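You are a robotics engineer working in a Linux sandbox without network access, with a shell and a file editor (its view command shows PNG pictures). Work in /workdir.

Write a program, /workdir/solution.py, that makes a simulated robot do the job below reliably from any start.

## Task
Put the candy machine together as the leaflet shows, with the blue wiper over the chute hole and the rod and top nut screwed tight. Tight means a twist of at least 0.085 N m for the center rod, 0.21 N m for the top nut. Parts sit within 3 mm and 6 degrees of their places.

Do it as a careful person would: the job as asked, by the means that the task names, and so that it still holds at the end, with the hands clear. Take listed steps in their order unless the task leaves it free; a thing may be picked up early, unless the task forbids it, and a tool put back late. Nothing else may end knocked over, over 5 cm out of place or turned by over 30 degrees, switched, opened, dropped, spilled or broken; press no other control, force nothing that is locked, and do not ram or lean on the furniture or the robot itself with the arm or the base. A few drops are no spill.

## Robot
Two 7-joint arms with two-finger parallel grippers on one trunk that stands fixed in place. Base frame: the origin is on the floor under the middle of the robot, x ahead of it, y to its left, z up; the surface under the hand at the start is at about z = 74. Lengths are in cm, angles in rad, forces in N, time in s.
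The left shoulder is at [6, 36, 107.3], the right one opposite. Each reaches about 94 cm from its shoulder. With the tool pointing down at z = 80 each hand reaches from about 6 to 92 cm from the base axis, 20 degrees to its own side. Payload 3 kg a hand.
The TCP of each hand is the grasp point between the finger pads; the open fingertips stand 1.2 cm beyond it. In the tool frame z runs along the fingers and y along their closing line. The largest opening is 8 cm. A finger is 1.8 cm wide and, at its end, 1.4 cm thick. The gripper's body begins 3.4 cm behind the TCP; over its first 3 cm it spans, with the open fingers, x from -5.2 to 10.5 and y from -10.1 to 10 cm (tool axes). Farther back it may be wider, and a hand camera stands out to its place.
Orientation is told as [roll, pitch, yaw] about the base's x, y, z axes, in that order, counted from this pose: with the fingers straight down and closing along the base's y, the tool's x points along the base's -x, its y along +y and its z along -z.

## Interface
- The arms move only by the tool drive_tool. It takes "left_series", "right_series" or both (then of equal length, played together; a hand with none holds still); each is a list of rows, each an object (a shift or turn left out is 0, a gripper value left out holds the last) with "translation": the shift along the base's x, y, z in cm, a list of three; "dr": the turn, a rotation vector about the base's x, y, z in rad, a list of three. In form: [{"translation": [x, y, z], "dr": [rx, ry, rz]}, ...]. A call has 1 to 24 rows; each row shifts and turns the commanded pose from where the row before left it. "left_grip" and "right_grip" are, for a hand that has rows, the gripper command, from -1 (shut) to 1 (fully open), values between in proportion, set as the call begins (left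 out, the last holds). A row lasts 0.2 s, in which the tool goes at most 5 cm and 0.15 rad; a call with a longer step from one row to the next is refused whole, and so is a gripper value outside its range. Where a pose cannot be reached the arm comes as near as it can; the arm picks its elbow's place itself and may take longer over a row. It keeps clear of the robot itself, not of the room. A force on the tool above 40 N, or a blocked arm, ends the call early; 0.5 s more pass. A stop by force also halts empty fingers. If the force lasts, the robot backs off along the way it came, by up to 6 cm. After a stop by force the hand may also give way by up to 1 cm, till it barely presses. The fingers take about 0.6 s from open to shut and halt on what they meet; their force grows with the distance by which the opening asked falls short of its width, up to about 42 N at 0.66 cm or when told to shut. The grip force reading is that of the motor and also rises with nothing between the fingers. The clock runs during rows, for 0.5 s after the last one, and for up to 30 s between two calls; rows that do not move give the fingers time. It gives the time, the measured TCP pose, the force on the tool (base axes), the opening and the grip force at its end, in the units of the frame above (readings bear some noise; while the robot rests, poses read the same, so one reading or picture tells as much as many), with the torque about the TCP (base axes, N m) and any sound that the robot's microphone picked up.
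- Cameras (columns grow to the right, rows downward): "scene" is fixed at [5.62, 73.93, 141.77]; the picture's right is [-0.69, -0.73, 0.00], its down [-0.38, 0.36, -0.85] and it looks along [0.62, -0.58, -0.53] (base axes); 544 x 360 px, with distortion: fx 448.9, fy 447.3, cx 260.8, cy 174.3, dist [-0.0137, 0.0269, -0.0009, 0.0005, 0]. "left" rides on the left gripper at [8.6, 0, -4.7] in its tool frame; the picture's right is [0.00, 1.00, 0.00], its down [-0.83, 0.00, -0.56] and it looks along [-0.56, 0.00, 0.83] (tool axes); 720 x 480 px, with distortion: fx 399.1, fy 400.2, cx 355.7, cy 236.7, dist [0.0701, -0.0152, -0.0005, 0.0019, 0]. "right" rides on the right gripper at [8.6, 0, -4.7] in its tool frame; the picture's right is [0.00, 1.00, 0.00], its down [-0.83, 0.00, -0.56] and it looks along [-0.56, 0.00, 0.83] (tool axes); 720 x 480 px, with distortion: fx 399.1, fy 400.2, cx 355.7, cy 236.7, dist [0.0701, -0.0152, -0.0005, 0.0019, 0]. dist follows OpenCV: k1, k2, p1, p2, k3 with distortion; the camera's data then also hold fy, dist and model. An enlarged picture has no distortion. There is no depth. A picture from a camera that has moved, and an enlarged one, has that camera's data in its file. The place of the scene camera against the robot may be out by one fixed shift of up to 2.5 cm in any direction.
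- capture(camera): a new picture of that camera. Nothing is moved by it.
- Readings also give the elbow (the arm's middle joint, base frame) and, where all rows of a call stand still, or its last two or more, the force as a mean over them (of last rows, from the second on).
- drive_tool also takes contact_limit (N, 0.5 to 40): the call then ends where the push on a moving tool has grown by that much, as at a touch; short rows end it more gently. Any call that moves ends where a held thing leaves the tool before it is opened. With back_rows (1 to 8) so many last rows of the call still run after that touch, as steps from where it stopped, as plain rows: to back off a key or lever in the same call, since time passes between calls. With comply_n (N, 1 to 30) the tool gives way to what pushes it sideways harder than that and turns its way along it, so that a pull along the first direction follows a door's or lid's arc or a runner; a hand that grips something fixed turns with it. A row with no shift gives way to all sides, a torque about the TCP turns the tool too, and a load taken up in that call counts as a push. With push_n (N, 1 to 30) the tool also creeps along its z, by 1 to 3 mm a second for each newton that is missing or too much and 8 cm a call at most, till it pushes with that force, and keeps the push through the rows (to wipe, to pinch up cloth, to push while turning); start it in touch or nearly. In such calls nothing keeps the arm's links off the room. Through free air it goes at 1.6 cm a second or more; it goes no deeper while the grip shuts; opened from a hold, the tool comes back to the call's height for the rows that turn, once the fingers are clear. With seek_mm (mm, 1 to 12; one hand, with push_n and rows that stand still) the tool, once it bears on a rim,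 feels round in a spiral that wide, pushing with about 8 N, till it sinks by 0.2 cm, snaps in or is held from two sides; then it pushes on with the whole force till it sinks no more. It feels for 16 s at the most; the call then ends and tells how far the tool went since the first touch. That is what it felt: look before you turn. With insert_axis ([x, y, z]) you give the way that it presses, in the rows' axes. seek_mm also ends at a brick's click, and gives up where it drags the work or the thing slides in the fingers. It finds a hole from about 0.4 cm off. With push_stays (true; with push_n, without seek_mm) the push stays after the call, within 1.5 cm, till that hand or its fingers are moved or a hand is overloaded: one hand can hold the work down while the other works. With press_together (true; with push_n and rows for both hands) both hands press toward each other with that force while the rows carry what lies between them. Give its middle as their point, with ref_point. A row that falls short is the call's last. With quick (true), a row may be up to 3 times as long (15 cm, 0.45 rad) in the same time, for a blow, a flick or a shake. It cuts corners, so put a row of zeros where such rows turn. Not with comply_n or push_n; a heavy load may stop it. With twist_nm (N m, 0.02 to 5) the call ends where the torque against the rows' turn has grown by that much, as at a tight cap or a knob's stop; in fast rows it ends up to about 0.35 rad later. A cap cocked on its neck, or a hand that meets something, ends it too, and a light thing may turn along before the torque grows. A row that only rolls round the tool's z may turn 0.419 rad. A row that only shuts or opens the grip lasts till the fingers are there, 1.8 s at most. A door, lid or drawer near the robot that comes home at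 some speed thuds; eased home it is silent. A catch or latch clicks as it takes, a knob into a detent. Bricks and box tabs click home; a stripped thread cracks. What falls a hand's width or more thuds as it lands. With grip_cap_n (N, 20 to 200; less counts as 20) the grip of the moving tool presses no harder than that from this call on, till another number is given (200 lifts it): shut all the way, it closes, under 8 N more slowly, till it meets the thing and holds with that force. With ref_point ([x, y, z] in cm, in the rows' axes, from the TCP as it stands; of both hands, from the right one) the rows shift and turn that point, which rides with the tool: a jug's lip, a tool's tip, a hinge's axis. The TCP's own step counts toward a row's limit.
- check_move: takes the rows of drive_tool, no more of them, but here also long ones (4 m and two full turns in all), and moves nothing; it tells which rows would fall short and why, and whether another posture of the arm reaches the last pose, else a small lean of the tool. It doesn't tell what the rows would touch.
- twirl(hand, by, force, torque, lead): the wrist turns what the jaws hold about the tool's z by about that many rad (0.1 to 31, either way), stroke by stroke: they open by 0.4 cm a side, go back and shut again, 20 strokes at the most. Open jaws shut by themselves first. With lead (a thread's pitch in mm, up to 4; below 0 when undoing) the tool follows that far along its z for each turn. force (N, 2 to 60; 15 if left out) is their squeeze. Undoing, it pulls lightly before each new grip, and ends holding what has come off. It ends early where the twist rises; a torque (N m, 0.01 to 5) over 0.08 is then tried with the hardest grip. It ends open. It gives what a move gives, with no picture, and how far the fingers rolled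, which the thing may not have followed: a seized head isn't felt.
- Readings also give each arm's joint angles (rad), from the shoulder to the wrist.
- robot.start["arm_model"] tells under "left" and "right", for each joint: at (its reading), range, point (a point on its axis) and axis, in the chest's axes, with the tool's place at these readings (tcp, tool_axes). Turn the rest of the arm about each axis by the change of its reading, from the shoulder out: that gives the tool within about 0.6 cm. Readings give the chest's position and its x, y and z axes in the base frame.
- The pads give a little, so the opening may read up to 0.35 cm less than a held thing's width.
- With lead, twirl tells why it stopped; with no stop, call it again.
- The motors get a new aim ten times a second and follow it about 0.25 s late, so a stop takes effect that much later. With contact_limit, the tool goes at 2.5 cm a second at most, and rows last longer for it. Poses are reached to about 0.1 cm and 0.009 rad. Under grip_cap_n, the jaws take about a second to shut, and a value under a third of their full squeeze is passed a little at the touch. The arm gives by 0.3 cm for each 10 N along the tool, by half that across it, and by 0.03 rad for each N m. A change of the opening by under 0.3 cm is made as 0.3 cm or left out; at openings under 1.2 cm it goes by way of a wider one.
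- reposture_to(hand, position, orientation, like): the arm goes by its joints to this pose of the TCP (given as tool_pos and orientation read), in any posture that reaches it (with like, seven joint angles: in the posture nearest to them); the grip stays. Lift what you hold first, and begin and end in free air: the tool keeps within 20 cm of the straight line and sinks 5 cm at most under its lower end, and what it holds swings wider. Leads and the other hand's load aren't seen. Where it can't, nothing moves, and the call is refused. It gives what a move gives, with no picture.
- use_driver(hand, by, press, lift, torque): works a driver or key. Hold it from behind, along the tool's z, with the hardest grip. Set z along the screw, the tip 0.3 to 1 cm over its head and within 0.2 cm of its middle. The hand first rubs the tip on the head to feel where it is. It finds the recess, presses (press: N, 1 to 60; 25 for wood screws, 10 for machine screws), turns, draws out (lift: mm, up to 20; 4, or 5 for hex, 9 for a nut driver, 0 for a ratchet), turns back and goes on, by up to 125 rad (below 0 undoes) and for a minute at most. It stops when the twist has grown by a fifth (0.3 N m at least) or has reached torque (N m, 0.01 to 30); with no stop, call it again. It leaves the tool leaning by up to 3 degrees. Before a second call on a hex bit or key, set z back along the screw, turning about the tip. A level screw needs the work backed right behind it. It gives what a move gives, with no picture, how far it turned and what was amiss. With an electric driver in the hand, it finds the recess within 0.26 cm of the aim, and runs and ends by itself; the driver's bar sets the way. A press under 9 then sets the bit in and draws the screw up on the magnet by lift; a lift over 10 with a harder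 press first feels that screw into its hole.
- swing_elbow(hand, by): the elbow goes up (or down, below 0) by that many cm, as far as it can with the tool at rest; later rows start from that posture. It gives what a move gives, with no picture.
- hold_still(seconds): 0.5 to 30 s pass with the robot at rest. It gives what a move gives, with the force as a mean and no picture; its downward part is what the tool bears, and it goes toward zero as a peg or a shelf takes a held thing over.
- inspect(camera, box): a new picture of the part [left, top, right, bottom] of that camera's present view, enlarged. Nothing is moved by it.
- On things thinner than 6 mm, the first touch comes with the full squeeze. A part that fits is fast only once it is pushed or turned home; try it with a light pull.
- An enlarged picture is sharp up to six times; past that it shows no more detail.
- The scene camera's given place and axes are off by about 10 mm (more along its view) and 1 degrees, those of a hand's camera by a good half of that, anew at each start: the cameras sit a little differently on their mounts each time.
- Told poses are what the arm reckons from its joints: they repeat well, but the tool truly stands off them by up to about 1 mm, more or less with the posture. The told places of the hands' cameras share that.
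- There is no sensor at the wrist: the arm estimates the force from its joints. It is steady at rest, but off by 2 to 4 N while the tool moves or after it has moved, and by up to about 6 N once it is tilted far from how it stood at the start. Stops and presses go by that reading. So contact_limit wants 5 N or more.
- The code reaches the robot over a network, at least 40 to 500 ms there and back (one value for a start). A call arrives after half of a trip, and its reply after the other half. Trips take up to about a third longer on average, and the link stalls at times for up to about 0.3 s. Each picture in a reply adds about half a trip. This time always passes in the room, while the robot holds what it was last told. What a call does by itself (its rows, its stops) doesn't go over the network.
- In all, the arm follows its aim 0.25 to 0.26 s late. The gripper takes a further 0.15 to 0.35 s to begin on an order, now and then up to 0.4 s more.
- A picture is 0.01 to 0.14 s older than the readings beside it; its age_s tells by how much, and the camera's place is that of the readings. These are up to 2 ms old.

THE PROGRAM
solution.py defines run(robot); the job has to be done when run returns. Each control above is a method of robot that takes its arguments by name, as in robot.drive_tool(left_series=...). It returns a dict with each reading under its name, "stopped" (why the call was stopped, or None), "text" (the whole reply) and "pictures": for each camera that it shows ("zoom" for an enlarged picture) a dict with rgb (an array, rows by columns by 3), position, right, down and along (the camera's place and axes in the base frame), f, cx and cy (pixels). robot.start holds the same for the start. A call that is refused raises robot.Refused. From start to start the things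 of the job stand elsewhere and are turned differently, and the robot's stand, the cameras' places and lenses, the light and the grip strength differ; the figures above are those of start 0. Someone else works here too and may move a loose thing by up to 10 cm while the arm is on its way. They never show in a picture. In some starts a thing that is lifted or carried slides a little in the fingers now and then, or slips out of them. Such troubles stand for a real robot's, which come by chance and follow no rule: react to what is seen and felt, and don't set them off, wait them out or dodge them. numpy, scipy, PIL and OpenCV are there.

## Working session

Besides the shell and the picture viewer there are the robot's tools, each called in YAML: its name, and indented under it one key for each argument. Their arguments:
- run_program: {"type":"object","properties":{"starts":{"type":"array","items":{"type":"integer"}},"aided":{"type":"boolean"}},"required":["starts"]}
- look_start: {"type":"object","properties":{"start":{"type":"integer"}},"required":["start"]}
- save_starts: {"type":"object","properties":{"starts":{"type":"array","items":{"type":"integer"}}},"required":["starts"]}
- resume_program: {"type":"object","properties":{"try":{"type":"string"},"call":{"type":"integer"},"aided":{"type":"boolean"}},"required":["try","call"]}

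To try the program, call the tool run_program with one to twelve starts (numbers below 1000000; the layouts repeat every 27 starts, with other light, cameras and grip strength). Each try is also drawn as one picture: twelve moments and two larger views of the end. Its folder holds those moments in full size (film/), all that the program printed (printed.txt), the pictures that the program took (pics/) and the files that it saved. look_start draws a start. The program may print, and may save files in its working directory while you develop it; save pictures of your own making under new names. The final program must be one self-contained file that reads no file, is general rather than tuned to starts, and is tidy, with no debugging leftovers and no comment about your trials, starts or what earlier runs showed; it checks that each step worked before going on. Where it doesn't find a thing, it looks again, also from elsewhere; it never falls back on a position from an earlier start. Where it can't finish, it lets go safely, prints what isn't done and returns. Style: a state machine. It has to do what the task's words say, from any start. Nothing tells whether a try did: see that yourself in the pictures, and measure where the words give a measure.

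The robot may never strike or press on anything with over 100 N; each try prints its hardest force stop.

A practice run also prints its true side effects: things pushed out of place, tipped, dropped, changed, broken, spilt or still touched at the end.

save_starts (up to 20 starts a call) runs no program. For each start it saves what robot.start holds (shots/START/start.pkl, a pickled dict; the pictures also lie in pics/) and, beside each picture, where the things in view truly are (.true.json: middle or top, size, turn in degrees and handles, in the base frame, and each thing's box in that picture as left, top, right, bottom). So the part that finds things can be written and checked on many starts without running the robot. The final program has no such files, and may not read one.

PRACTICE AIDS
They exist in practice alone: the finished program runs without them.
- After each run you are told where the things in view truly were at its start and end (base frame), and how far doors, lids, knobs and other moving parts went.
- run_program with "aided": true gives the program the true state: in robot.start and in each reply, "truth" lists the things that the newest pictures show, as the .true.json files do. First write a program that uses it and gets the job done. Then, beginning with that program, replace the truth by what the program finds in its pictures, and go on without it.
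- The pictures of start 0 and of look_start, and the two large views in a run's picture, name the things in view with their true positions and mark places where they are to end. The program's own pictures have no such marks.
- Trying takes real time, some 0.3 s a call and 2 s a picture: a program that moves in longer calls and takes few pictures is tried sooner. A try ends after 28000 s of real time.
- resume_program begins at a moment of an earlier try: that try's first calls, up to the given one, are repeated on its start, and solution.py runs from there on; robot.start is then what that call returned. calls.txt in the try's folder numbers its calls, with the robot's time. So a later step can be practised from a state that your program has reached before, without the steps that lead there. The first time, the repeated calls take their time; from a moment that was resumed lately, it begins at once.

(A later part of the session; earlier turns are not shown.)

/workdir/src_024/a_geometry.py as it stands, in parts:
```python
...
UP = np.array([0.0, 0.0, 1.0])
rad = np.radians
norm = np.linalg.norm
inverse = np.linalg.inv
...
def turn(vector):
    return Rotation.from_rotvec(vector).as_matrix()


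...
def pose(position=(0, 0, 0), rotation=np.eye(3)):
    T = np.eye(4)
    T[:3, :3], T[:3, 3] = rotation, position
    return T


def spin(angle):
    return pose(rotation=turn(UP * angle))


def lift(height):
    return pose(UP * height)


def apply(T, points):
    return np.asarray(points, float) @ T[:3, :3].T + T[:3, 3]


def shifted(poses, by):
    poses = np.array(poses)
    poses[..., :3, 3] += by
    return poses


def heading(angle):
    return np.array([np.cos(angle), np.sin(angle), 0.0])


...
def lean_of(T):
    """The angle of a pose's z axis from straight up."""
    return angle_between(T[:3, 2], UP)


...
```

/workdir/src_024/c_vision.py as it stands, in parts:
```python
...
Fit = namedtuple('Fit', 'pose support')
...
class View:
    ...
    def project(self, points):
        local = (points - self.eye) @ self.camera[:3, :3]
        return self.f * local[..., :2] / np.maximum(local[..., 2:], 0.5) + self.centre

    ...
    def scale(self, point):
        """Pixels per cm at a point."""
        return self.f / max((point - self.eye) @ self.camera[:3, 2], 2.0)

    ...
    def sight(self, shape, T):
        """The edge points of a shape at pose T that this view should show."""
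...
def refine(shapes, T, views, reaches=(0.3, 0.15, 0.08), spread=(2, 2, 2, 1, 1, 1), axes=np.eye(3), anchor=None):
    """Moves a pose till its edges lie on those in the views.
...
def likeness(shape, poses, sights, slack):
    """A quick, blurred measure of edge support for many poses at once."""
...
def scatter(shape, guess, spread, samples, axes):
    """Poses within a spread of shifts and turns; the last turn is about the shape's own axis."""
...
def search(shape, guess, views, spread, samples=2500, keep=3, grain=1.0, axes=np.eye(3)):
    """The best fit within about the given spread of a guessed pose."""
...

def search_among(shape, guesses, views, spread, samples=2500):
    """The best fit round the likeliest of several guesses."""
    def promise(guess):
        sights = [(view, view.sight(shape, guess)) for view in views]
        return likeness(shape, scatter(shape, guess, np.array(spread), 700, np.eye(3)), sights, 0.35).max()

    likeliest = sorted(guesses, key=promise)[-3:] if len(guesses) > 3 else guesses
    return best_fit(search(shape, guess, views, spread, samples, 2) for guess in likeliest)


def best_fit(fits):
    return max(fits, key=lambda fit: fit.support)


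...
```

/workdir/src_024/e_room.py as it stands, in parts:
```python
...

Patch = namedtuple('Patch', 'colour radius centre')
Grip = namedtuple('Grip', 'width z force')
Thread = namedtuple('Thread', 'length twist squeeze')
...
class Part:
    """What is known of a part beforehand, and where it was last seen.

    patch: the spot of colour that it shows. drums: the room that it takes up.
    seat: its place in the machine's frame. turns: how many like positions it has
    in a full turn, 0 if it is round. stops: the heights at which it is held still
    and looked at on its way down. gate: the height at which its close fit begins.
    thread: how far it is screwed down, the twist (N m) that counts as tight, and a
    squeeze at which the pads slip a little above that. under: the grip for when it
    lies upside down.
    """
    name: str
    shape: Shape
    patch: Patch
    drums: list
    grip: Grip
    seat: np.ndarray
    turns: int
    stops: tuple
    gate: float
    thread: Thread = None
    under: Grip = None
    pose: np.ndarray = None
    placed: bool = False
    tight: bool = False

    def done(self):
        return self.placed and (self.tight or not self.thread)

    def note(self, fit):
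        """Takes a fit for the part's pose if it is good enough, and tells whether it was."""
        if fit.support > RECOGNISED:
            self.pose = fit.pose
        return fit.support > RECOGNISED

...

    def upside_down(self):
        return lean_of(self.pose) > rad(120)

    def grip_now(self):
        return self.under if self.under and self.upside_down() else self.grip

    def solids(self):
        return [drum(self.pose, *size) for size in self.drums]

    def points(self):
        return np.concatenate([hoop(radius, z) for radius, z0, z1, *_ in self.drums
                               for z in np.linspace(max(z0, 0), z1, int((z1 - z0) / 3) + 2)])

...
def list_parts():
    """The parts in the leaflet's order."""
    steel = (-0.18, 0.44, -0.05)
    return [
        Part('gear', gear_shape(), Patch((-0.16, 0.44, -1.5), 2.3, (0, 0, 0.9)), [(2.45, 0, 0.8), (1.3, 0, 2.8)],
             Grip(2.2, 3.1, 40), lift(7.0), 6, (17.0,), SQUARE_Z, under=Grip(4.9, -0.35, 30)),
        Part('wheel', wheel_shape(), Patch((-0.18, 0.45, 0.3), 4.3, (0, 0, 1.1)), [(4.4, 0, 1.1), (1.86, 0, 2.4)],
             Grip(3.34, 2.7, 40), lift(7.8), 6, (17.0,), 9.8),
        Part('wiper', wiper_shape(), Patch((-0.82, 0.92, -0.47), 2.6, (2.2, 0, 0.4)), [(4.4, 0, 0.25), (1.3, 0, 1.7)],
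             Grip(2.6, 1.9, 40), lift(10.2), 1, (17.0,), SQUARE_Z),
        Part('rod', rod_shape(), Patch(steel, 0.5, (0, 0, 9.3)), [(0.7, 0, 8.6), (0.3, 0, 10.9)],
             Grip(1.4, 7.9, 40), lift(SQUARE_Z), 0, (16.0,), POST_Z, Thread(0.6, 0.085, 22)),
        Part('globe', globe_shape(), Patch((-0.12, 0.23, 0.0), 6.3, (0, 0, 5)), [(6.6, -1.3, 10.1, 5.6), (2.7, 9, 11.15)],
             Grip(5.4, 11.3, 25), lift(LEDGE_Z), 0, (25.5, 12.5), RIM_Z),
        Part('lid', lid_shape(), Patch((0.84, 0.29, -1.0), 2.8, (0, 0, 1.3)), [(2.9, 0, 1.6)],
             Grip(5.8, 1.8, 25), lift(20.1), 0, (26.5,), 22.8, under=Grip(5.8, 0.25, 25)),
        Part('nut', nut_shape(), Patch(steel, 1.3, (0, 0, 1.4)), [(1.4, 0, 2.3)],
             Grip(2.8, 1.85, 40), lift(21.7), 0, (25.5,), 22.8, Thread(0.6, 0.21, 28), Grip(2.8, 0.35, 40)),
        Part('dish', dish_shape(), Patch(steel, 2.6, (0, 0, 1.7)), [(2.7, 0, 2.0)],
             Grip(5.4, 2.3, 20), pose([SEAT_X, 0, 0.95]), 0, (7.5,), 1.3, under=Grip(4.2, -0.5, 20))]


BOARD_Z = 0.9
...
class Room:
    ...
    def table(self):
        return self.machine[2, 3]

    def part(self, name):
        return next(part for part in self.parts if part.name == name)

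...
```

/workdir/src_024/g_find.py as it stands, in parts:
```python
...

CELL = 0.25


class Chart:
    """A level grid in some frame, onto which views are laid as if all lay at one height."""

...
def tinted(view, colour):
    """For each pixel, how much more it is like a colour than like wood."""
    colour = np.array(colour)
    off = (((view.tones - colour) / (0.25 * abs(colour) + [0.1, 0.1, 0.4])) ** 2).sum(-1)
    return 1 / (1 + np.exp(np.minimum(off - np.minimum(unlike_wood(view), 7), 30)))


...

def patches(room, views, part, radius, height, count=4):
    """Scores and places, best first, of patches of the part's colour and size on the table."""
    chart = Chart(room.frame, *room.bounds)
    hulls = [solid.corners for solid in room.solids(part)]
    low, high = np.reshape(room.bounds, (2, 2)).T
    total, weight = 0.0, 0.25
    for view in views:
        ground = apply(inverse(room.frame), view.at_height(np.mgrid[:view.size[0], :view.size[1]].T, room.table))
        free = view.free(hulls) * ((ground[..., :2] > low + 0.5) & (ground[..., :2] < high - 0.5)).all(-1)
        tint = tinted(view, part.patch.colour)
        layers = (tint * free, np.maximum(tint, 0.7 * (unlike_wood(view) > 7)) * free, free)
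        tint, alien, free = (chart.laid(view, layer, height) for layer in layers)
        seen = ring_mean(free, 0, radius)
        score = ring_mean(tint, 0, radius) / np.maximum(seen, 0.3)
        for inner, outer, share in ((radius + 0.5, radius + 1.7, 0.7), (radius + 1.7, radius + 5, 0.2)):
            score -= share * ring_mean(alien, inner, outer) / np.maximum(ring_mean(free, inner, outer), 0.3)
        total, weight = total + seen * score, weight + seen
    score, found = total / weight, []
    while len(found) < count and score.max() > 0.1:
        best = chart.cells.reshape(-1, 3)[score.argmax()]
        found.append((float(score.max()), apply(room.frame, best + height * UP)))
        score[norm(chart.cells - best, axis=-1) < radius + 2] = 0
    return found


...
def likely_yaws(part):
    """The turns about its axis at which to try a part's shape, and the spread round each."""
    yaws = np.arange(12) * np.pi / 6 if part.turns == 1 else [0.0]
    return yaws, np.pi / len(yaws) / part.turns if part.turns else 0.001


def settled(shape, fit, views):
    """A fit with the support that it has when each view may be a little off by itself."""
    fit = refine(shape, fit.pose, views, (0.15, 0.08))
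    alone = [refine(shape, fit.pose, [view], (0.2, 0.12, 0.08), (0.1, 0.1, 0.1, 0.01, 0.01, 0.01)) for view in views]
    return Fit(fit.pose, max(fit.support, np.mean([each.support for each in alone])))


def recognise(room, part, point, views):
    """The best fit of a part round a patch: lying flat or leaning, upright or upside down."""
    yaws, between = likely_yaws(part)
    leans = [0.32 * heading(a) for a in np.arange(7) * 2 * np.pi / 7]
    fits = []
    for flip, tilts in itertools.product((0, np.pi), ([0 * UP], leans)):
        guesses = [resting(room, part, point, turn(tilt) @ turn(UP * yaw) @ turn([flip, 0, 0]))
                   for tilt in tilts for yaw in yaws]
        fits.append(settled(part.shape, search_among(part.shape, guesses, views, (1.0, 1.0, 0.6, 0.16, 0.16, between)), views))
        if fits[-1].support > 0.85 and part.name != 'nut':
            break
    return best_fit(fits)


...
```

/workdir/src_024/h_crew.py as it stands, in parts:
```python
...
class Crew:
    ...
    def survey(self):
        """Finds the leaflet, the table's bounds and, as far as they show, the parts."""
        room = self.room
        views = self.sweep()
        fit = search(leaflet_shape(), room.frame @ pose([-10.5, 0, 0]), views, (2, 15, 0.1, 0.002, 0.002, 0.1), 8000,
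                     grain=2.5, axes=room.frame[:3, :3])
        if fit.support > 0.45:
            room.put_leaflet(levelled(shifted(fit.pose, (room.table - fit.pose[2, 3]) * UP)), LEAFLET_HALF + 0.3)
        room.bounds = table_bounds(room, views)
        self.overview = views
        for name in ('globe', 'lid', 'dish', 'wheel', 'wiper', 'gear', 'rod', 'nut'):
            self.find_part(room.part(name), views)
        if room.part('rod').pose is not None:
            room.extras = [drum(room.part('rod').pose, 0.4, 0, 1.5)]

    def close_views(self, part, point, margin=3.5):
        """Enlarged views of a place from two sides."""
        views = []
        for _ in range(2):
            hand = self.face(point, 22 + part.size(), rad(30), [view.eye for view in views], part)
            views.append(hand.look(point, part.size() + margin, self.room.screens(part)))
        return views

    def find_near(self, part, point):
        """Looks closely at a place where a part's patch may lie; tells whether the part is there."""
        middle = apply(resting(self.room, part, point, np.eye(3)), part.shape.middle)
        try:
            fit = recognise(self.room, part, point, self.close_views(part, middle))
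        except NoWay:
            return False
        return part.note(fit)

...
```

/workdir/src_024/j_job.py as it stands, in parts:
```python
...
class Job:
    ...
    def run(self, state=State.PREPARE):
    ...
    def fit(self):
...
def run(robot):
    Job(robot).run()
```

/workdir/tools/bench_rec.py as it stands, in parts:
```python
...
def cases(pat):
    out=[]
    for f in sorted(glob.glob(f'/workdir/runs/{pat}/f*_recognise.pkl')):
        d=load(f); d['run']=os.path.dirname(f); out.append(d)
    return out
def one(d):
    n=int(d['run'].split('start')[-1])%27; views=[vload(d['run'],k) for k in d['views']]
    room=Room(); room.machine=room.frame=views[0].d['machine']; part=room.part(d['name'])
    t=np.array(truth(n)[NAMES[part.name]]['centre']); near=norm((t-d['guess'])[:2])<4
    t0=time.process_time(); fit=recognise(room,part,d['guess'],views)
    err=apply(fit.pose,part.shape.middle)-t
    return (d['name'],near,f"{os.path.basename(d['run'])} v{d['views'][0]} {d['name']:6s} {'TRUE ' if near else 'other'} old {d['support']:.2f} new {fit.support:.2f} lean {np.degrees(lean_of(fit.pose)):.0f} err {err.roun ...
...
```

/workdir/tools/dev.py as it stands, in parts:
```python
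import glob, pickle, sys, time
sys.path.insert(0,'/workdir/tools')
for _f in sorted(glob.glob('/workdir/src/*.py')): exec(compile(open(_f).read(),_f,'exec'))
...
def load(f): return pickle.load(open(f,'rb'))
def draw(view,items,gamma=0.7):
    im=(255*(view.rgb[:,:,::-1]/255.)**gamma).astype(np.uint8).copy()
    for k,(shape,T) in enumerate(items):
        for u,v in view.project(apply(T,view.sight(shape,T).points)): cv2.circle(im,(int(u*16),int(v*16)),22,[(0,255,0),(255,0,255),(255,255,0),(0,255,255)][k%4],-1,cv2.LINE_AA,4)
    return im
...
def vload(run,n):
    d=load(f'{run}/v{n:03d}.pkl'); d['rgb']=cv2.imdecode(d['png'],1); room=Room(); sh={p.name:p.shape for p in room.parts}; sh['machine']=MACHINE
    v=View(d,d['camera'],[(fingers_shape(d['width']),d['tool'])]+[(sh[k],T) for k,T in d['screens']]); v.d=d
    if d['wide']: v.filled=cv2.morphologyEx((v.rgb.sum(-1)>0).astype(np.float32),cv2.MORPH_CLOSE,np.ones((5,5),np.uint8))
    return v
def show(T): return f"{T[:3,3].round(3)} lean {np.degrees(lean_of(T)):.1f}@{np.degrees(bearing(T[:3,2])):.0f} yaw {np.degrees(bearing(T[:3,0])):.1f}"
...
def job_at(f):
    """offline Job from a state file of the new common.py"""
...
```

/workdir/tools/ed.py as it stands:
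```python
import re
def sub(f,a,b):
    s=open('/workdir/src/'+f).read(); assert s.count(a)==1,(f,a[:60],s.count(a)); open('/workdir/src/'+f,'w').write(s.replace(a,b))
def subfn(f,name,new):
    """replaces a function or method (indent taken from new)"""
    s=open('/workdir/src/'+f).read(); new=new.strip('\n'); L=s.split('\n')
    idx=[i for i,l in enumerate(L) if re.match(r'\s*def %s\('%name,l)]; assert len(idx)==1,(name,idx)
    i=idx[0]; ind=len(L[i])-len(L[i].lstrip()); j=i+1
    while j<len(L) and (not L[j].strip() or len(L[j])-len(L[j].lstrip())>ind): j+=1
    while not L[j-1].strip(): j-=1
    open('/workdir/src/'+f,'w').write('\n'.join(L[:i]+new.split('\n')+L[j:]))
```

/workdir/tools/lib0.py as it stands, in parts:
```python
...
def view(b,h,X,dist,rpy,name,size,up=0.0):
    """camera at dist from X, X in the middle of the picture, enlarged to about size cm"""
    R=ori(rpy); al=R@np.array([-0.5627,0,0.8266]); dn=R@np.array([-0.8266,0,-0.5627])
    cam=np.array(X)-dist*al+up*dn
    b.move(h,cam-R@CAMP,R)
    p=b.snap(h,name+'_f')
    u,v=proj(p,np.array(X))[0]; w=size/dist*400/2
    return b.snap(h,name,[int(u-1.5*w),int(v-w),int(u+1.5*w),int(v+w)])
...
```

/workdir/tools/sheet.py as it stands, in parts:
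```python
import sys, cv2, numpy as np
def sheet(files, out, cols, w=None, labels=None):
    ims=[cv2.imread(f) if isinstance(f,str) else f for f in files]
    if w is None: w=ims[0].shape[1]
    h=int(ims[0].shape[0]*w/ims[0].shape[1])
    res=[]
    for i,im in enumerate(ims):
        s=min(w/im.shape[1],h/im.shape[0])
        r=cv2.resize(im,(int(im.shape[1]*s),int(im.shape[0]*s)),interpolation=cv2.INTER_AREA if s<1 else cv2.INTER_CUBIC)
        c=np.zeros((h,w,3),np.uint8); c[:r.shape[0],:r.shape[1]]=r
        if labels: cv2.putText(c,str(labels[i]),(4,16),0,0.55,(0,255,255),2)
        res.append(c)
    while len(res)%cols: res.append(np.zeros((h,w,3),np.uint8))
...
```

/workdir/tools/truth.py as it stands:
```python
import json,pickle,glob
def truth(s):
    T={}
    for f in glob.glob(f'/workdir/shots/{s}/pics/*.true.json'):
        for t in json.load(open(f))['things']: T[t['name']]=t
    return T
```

```bash
cd /workdir && cat > /tmp/e.py <<'EOF'
import sys; sys.path.insert(0,'/workdir/tools')
from ed import *
sub('e_room.py',"Patch = namedtuple('Patch', 'colour radius centre')","Patch = namedtuple('Patch', 'colour radius height marks')")
sub('e_room.py',"""    patch: the spot of colour that it shows. drums: the room that it takes up.
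""","""    patch: the spot of colour that it shows, with the points of its own at which
    that may be centred. drums: the room that it takes up.
""")
sub('e_room.py',"""    squeeze at which the pads slip a little above that. under: the grip for when it
    lies upside down.
""","""    squeeze at which the pads slip a little above that. under: the grip for when it
    has fallen over. lying: the patch that it shows then, if that is another.
""")
sub('e_room.py',"""    under: Grip = None
""","""    under: Grip = None
    lying: Patch = None
""")
sub('e_room.py',"""    def upside_down(self):
        return lean_of(self.pose) > rad(120)

    def grip_now(self):
        return self.under if self.under and self.upside_down() else self.grip
""","""    def grip_now(self):
        return self.under if self.under and lean_of(self.pose) > rad(70) else self.grip

    def mark(self):
        return apply(self.pose, self.patch.marks[0])
""")
sub('e_room.py',"Patch((-0.16, 0.44, -1.5), 2.3, (0, 0, 0.9)), [(2.45, 0, 0.8), (1.3, 0, 2.8)],","Patch((-0.16, 0.44, -1.5), 2.3, 1.6, [0.9 * UP]), [(2.45, 0, 0.8), (1.3, 0, 2.8)],")
sub('e_room.py',"4.3, (0, 0, 1.1))","4.3, 1.8, [1.1 * UP])")
sub('e_room.py',"2.6, (2.2, 0, 0.4))","2.6, 1.1, [(2.2, 0, 0.4)])")
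sub('e_room.py',"Patch(steel, 0.5, (0, 0, 9.3))","Patch(steel, 0.5, 10.0, [9.3 * UP])")
sub('e_room.py',"Thread(0.6, 0.085, 22)),","Thread(0.6, 0.085, 22), Grip(1.4, 2.25, 40),\n             Patch(steel, 0.7, 1.2, np.outer([1, 3.2, 5.4, 7.6], UP))),")
sub('e_room.py',"6.3, (0, 0, 5))","6.3, 5.7, [5 * UP])")
sub('e_room.py',"2.8, (0, 0, 1.3))","2.8, 2.0, [1.3 * UP])")
sub('e_room.py',"1.3, (0, 0, 1.4))","1.3, 2.1, [1.4 * UP])")
sub('e_room.py',"2.6, (0, 0, 1.7))","2.6, 2.4, [1.7 * UP])")

subfn('c_vision.py','search_among','''
def search_among(shape, guesses, views, spread, samples=2500):
    """The best fit round the likeliest of several guesses, with the spread told along the shape's own axes."""
    def promise(guess):
        sights = [(view, view.sight(shape, guess)) for view in views]
        return likeness(shape, scatter(shape, guess, np.array(spread), 700, guess[:3, :3]), sights, 0.35).max()

    likeliest = sorted(guesses, key=promise)[-3:] if len(guesses) > 3 else guesses
    return best_fit(search(shape, guess, views, spread, samples, 2, axes=guess[:3, :3]) for guess in likeliest)
''')
sub('g_find.py','''def patches(room, views, part, radius, height, count=4):
    """Scores and places, best first, of patches of the part's colour and size on the table."""
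    chart = Chart(room.frame, *room.bounds)
''','''def sightings(room, views, part, patch, count=4):
    """Where on the table there is a spot like the patch, likeliest first."""
    chart, radius, height = Chart(room.frame, *room.bounds), patch.radius, patch.height
''')
sub('g_find.py',"tint = tinted(view, part.patch.colour)","tint = tinted(view, patch.colour)")
sub('g_find.py',"found.append((float(score.max()), apply(room.frame, best + height * UP)))","found.append(Sighting(float(score.max()), apply(room.frame, best + height * UP), patch))")
sub('g_find.py',"CELL = 0.25\n","CELL = 0.25\nFLAT, TUMBLED = rad([0, 18, 180, 162]), rad([120, 90, 140, 45])\n\nSighting = namedtuple('Sighting', 'score point patch')\n")
subfn('g_find.py','resting','''
def resting(room, part, sighting, lean):
    """Poses in which a part may rest at a lean with its patch where that was seen."""
    directions = max(1, round(22 * np.sin(lean)))
    for k, yaw, mark in itertools.product(range(directions), likely_yaws(part)[0], sighting.patch.marks):
        T = pose(rotation=turn(lean * heading(2 * np.pi * k / directions))) @ spin(yaw)
        shift = sighting.point - apply(T, mark)
        rise = room.table + BOARD_Z / 2 - apply(T, part.points())[:, 2].min() - shift[2]
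        if abs(rise) < 3:
            yield shifted(T, shift + rise * UP)
''')
subfn('g_find.py','recognise','''
def recognise(room, part, sighting, views, fallen):
    """The best fit of a part at a sighting: either way up, flat or on an edge, and if it may have fallen, on its side."""
    fits = [Fit(None, 0.0)]
    for lean in np.r_[FLAT, TUMBLED] if fallen else FLAT:
        guesses = list(resting(room, part, sighting, lean))
        spread = (1.0, 1.0, 0.6 if lean in FLAT else 1.1, 0.16, 0.16, likely_yaws(part)[1])
        if guesses:
            fits.append(settled(part.shape, search_among(part.shape, guesses, views, spread), views))
        if fits[-1].support > 0.85 and part.name != 'nut':
            break
    return best_fit(fits)
''')
subfn('h_crew.py','find_near','''
    def find_near(self, part, sighting, fallen):
        """Looks closely at a sighting; tells whether it was the part."""
        middle = np.minimum(sighting.point, [np.inf, np.inf, self.room.table + BOARD_Z + part.shape.middle[2]])
        try:
            views = self.close_views(part, middle, 3.5 + np.ptp(sighting.patch.marks, 0)[2])
        except NoWay:
            return False
        return part.note(recognise(self.room, part, sighting, views, fallen))
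''')
subfn('h_crew.py','find_part','''
    def find_part(self, part, wide_views, fallen=False):
        found = sightings(self.room, wide_views, part, part.patch)
        if fallen and part.lying:
            found = sorted(found + sightings(self.room, wide_views, part, part.lying), key=lambda each: -each.score)
        return any(self.find_near(part, sighting, fallen) for sighting in found)
''')
EOF
python /tmp/e.py && cat > /tmp/t.py <<'EOF'
from dev import *
import os, multiprocessing as mp
def one(f):
    d=load(f); run=os.path.dirname(f); views=[vload(run,k) for k in d['close']]; wide=[vload(run,k) for k in d['wide']]
    st=sorted(glob.glob(run+'/s*_find_*.state')); 
    job=None
    for s in st:
        if load(s)['n']==d['wide'][0]-1: job=job_at(s)
    room=job.room; part=room.part(d['name']); t=np.array(d['truth']['centre'])
    found=sightings(room,wide,part,part.patch)
    if part.lying: found=sorted(found+sightings(room,wide,part,part.lying),key=lambda e:-e.score)
    near=[i for i,s in enumerate(found) if norm((s.point-t)[:2])<(5.5 if part.name=='rod' else 3)]
    sg=found[near[0]] if near else Sighting(0,t,part.lying or part.patch)
    t0=time.process_time(); fit=recognise(room,part,sg,views,True)
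    pickle.dump((f,fit.pose),open('/tmp/fit_'+run[-7:].strip('_')+os.path.basename(f),'wb'))
    return f"{run[14:]} {os.path.basename(f)[4:7]} {part.name:5s} tilt {d['truth'].get('tilt')} rank {near} {[round(s.score,2) for s in found]} s={fit.support:.2f} lean {np.degrees(lean_of(fit.pose)):.0f} err {(apply(fit.pose,part.shape.middle)-t).round(1)} {time.process_time()-t0:.0f}s"
if __name__=='__main__':
    F=sorted(glob.glob('/workdir/runs/024_*/drop*.pkl'))
    F=[f for f in F if len(sys.argv)<2 or load(f)['name'] in sys.argv[1]]
    with mp.Pool(2) as P:
        for r in P.imap(one,F): print(r,flush=True)
EOF
cp /tmp/t.py tools/bench_drop.py; OMP_NUM_THREADS=1 OPENBLAS_NUM_THREADS=1 tools/py tools/bench_drop.py
```

```text
024_start12 029 nut   tilt 0 rank [0] [0.75, 0.28, 0.21, 0.21] s=0.94 lean 0 err [ 0.1 -0.  -0. ] 18smultiprocessing.pool.RemoteTraceback: 
"""
Traceback (most recent call last):
  File "/workdir/tools/bench_drop.py", line 16, in one
    return f"{run[14:]} {os.path.basename(f)[4:7]} {part.name:5s} tilt {d['truth'].get('tilt')} rank {near} {[round(s.score,2) for s in found]} s={fit.support:.2f} lean {np.degrees(lean_of(fit.pose)):.0f} err {(apply(fit.pose,part.shape.middle)-t).round(1)} {time.process_time()-t0:.0f}s"
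                                                                                                                                                                                     ~~~~~~~^^^^^^^^^^
  File "/workdir/src/a_geometry.py", line 90, in lean_of
    return angle_between(T[:3, 2], UP)
                         ~^^^^^^^
TypeError: 'NoneType' object is not subscriptable
"""

The above exception was the direct cause of the following exception:

Traceback (most recent call last):
  File "/workdir/tools/bench_drop.py", line 21, in <module>
    for r in P.imap(one,F): print(r,flush=True)
             ~~~~~~^^^^^^^
TypeError: 'NoneType' object is not subscriptable
```

```bash
cd /workdir && sed -i 's/fits = \[Fit(None, 0.0)\]/fits = [Fit(pose(sighting.point), 0.0)]/' src/g_find.py && OMP_NUM_THREADS=1 OPENBLAS_NUM_THREADS=1 tools/py tools/bench_drop.py
```

```text
024_start12 029 nut   tilt 0 rank [0] [0.75, 0.28, 0.21, 0.21] s=0.94 lean 0 err [ 0.1 -0.  -0. ] 17s
024_start12 035 nut   tilt 180 rank [] [] s=0.00 lean 0 err [0.  0.  1.1] 0s
024_start12 041 rod   tilt 101 rank [0, 1, 2, 3, 4, 6] [0.71, 0.67, 0.64, 0.61, 0.59, 0.37, 0.32, 0.3] s=0.74 lean 100 err [ 0.1 -0.1 -0.3] 20s
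024_start12 047 gear  tilt 12 rank [] [] s=0.87 lean 11 err [ 0.  -0.  -0.1] 2s
024_start12 053 wiper tilt 0 rank [0] [0.75] s=0.91 lean 0 err [-1.   1.2 -0.1] 3s
024_start12 059 wheel tilt 26 rank [0] [0.48] s=0.90 lean 26 err [ 0.  -0.  -0.2] 6s
024_start12 065 lid   tilt 5 rank [0] [0.67, 0.11] s=0.93 lean 5 err [ 0.  -0.  -0.1] 15s
024_start12 071 dish  tilt 0 rank [0] [0.79, 0.22, 0.14, 0.12] s=0.93 lean 0 err [ 0.   0.  -0.1] 1s
024_start12 077 globe tilt 158 rank [0] [0.53, 0.13] s=0.92 lean 158 err [ 0.  -0.  -0.1] 13s
024_start15 029 nut   tilt 0 rank [0] [0.73, 0.66, 0.17, 0.15] s=0.96 lean 0 err [ 0.1 -0.1  0.1] 17s
024_start15 035 nut   tilt 180 rank [] [0.21, 0.17, 0.15, 0.12] s=0.84 lean 179 err [0.1 0.  0.1] 16s
024_start15 041 rod   tilt 83 rank [0, 1, 3, 4, 5, 6, 7] [0.73, 0.62, 0.62, 0.62, 0.56, 0.56, 0.38, 0.25] s=0.72 lean 84 err [-0.1 -0.   0.3] 21s
024_start15 047 gear  tilt 120 rank [0] [0.63] s=0.86 lean 120 err [ 0.1 -0.   0.1] 15s
024_start15 053 wiper tilt 0 rank [0] [0.76] s=0.91 lean 0 err [ 0.5  1.5 -0. ] 2s
024_start15 061 lid   tilt 0 rank [0] [0.71] s=0.95 lean 0 err [-0.  -0.1  0. ] 1s
024_start15 067 dish  tilt 0 rank [0] [0.81, 0.42, 0.35] s=0.93 lean 1 err [ 0.1 -0.1  0. ] 1s
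024_start3 029 nut   tilt 131 rank [0] [0.57, 0.36, 0.35, 0.35] s=0.79 lean 133 err [-0.1  0.  -0.1] 17s
024_start3 036 gear  tilt 124 rank [0] [0.56, 0.22, 0.16, 0.15] s=0.61 lean 56 err [-0.7 -1.4  1.1] 29s
024_start3 044 lid   tilt 108 rank [0] [0.36, 0.15, 0.15] s=0.85 lean 107 err [-0.  -0.  -0.2] 12s
024_start3 050 dish  tilt 0 rank [0] [0.8, 0.15] s=0.86 lean 1 err [-0.   0.1 -0.2] 1s
024_start3 056 globe tilt 0 rank [0] [0.59, 0.16, 0.15, 0.13] s=0.99 lean 1 err [ 0.  -0.1 -0.2] 2s
024_start7 029 nut   tilt 0 rank [0] [0.78, 0.44, 0.22, 0.21] s=0.96 lean 0 err [ 0.  -0.1  0.1] 17s
024_start7 035 nut   tilt 180 rank [0] [0.75, 0.25, 0.23, 0.22] s=0.91 lean 179 err [ 0.1 -0.1  0. ] 17s
024_start7 041 rod   tilt 0 rank [0, 3] [0.84, 0.49, 0.42, 0.42, 0.41, 0.41, 0.38, 0.38] s=0.78 lean 0 err [ 0.1 -0.1  0. ] 5s
024_start7 047 gear  tilt 120 rank [0] [0.71, 0.11] s=0.88 lean 120 err [0.1 0.  0. ] 15s
024_start7 053 wiper tilt 0 rank [0] [0.73] s=0.90 lean 0 err [-1.3 -0.7 -0. ] 2s
024_start7 059 wheel tilt 0 rank [0] [0.66, 0.21, 0.19, 0.19] s=0.95 lean 0 err [ 0.1 -0.1  0. ] 2s
024_start7 065 lid   tilt 1 rank [0] [0.8, 0.17, 0.13] s=0.95 lean 1 err [ 0.  -0.  -0.1] 1s
024_start7 071 dish  tilt 20 rank [0] [0.74, 0.17, 0.14, 0.14] s=0.90 lean 22 err [-0.  -0.  -0.2] 1s
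024_start7 077 globe tilt 0 rank [0] [0.53, 0.17, 0.16] s=0.99 lean 0 err [ 0.  -0.  -0.2] 2s
```

```bash
cd /workdir && cat > /tmp/t.py <<'EOF'
from dev import *
ims=[]
for run,k in (('12','047'),('12','035'),('15','035'),('3','036')):
    R=f'/workdir/runs/024_start{run}'; d=load(f'{R}/drop{k}.pkl'); t=np.array(d['truth']['centre'])
    for n in d['wide']+d['close']:
        v=vload(R,n); im=draw(v,[]); u=v.project(t); cv2.circle(im,tuple(u.astype(int)),int(3*v.scale(t)),(0,255,0),1); ims.append(cv2.resize(im,(480,320),interpolation=cv2.INTER_AREA))
    print(run,k,apply(inverse(v.d['machine']),t))
cv2.imwrite('/tmp/o.png',np.vstack([np.hstack(ims[i:i+4]) for i in range(0,16,4)]))
EOF
tools/py /tmp/t.py
```

```text
12 047 [4.25  7.638 2.897]
12 035 [-2.564  1.153  8.097]
15 035 [-24.489  51.011   1.039]
3 036 [10.655 30.765  2.814]
```

View /tmp/o.png

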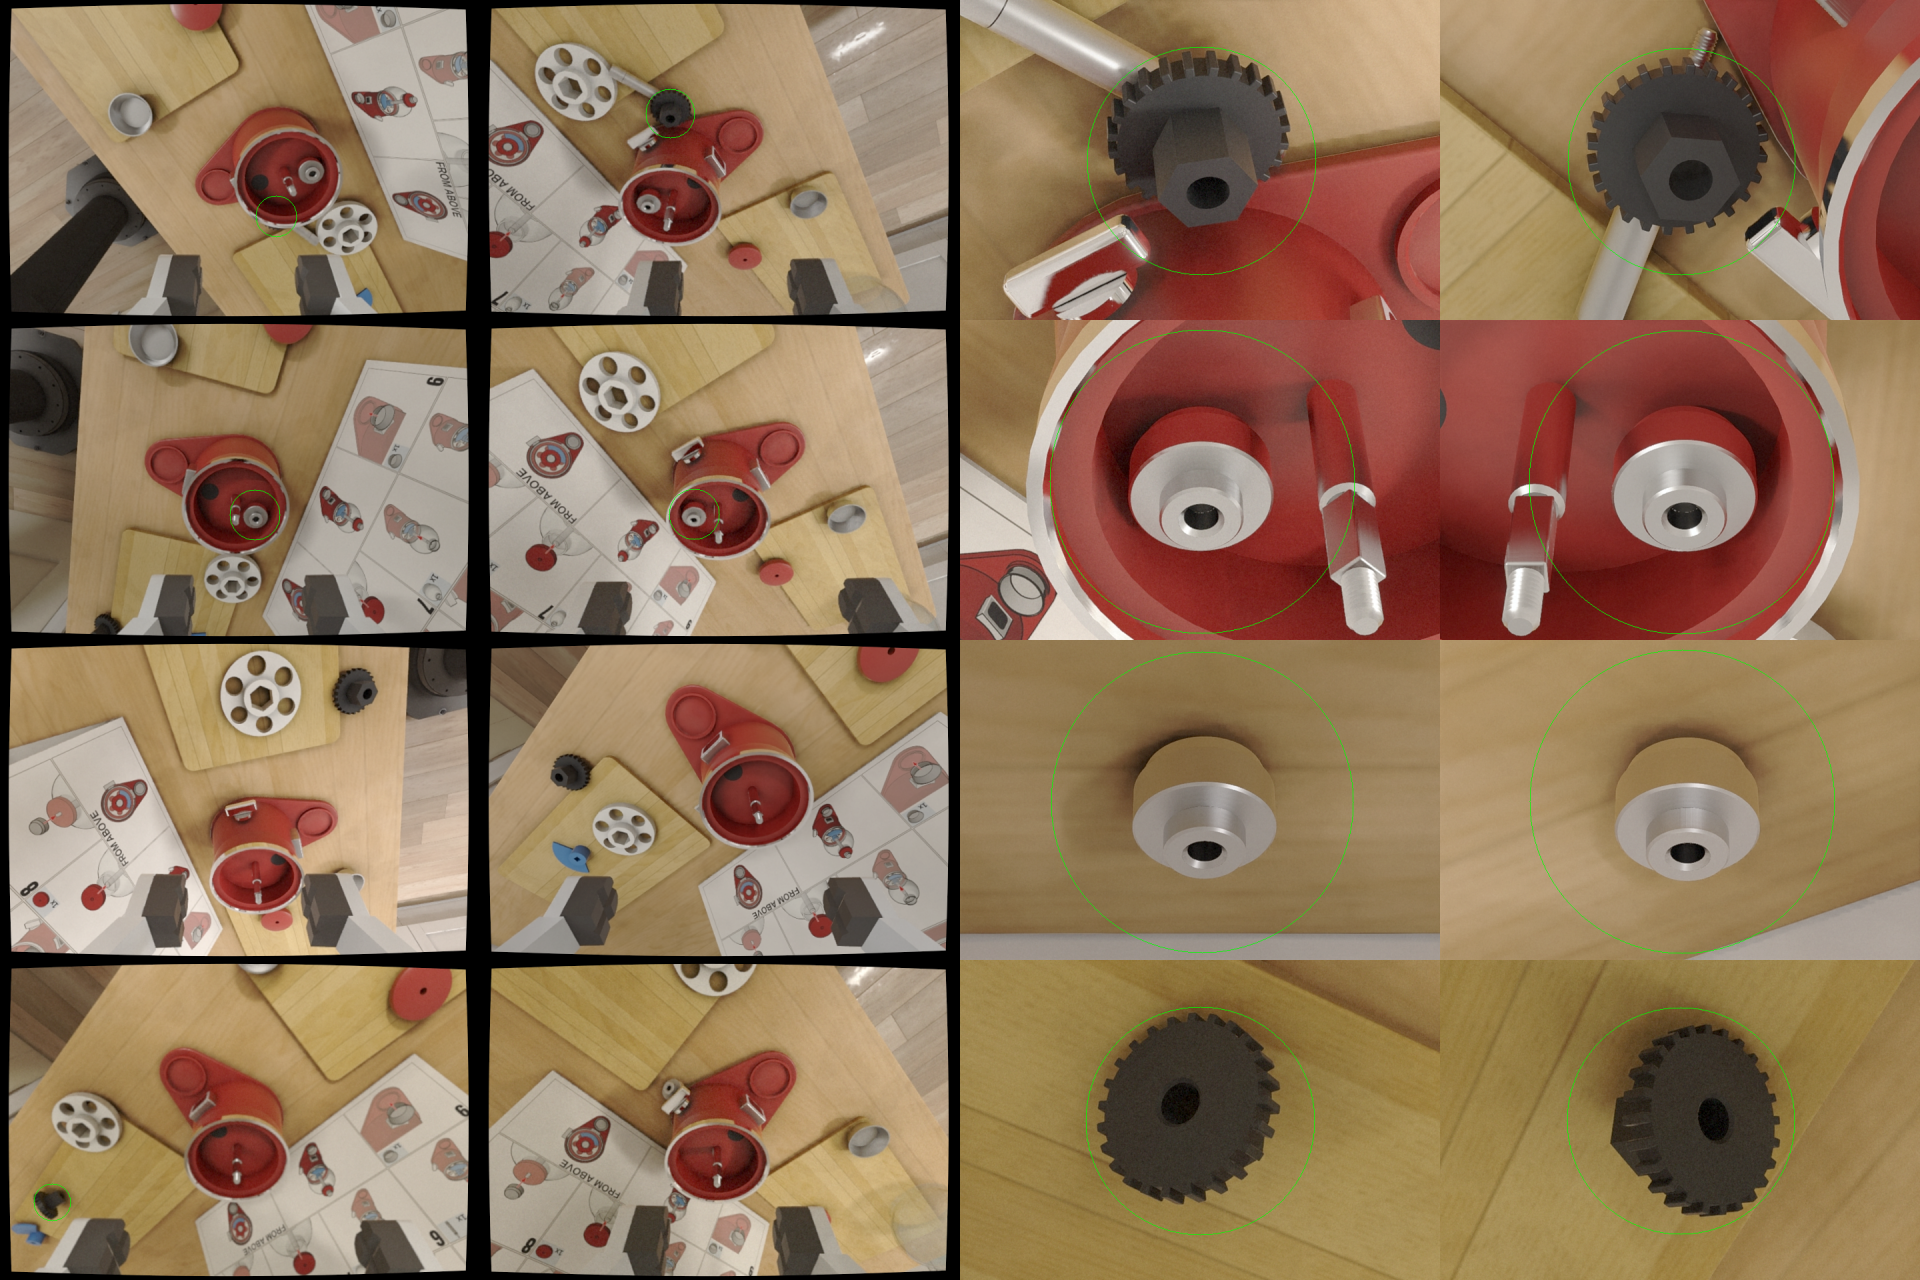

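```bash
cd /workdir && cat > /tmp/t.py <<'EOF'
from dev import *
R='/workdir/runs/024_start3'; d=load(f'{R}/drop036.pkl'); t=np.array(d['truth']['centre']); print(d['truth'])
views=[vload(R,k) for k in d['close']]; wide=[vload(R,k) for k in d['wide']]
job=[job_at(s) for s in sorted(glob.glob(R+'/s*_find_*.state')) if load(s)['n']==d['wide'][0]-1][0]
room=job.room; part=room.part('gear'); sg=sightings(room,wide,part,part.patch)[0]; print(sg.point)
T=load('/tmp/fit_start3drop036.pkl')[1]
F=T@lift(.39)@pose(rotation=turn([np.pi,0,0]))@lift(-.39)
for y in range(4):
    f=settled(part.shape,refine(part.shape,F@spin(y*np.pi/12),views),views); print(f.support,show(f.pose),apply(f.pose,.9*UP))
for lean in TUMBLED:
    G=list(resting(room,part,sg,lean)); f=search_among(part.shape,G,views,(1,1,1.1,.16,.16,np.pi/6)); print(np.degrees(lean),f.support,show(f.pose),apply(G[0],.9*UP))
EOF
OMP_NUM_THREADS=1 tools/py /tmp/t.py
```

```text
{'name': 'drive gear', 'centre': [68.4, -25.6, 76.6], 'size': [4.9, 4.9, 2.8], 'yaw': -7.0, 'tilt': 124, 'foot_top_z': [73.0, 80.2]}
[ 68.064 -28.086  75.386]
0.7954515473986081 [ 67.882 -26.471  77.279] lean 123.7@65 yaw -24.9 [ 68.198 -25.791  76.78 ]
0.7598196163041845 [ 67.881 -26.472  77.277] lean 123.7@65 yaw -33.3 [ 68.195 -25.792  76.778]
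0.75844617433672 [ 67.882 -26.472  77.277] lean 123.7@65 yaw -42.6 [ 68.195 -25.792  76.778]
0.7596675656521092 [ 67.882 -26.472  77.277] lean 123.7@65 yaw -54.0 [ 68.195 -25.792  76.778]
119.99999999999999 0.3380566400242837 [ 67.788 -25.778  77.273] lean 122.3@-57 yaw 82.8 [ 68.064 -28.086  76.204]
90.0 0.31079053351092506 [ 67.812 -25.962  77.092] lean 88.7@-56 yaw 31.8 [ 68.064 -28.086  76.566]
140.0 0.3478888697730683 [ 67.806 -26.01   77.524] lean 151.7@-46 yaw 104.4 [ 68.064 -28.086  76.415]
45.0 0.5326042632708576 [ 68.107 -25.931  76.878] lean 55.9@-112 yaw -22.9 [ 68.064 -28.086  76.52 ]
```

```bash
cd /workdir && cat > /tmp/e.py <<'EOF'
import sys; sys.path.insert(0,'/workdir/tools')
from ed import *
subfn('g_find.py','recognise','''
def recognise_leaning(room, part, sighting, views, leans):
    fits = [Fit(pose(sighting.point), 0.0)]
    for lean in leans:
        guesses = list(resting(room, part, sighting, lean))
        spread = (1.0, 1.0, 0.6 if lean in FLAT else 1.1, 0.16, 0.16, likely_yaws(part)[1])
        if guesses:
            fits.append(settled(part.shape, search_among(part.shape, guesses, views, spread), views))
        if fits[-1].support > 0.85 and part.name != 'nut':
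            break
    return best_fit(fits)


def recognise(room, part, sighting, views, fallen):
    """The best fit of a part at a sighting: either way up, flat or on an edge, and if it may have fallen, on its side."""
    leans = np.r_[FLAT, TUMBLED] if fallen else FLAT
    fit = recognise_leaning(room, part, sighting, views, leans)
    if fallen and 0.3 < fit.support < 0.72:
        closer = sighting._replace(point=apply(fit.pose, np.mean(sighting.patch.marks, 0)))
        return best_fit([fit, recognise_leaning(room, part, closer, views, leans)])
    return fit
''')
EOF
python /tmp/e.py && python - <<'EOF'
s=open('/workdir/tools/bench_rec.py').read()
s=s.replace("fit=recognise(room,part,d['guess'],views)","fit=recognise(room,part,Sighting(0,d['guess'],part.patch),views,bool(os.environ.get('FALLEN')))")
s=s.replace("d=load(f); d['run']","d=load(f); d['guess']=d['guess'][1] if isinstance(d['guess'],tuple) else d['guess']; d['run']")
open('/workdir/tools/bench_rec.py','w').write(s)
EOF
cp -r src /tmp/src_bench; sed 's#/workdir/src/#/tmp/src_bench/#' tools/dev.py > /tmp/dev.py; cp tools/bench_rec.py /tmp/bench_rec.py; cat tools/py
(cd /tmp; FALLEN=1 OMP_NUM_THREADS=1 OPENBLAS_NUM_THREADS=1 nohup /workdir/tools/py /tmp/bench_rec.py "022_*,023_*" > /tmp/bench_fallen.txt 2>&1 &)
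```

```text
#!/bin/bash
PYTHONPATH=$PYTHONPATH:/workdir/tools exec python "$@"
```

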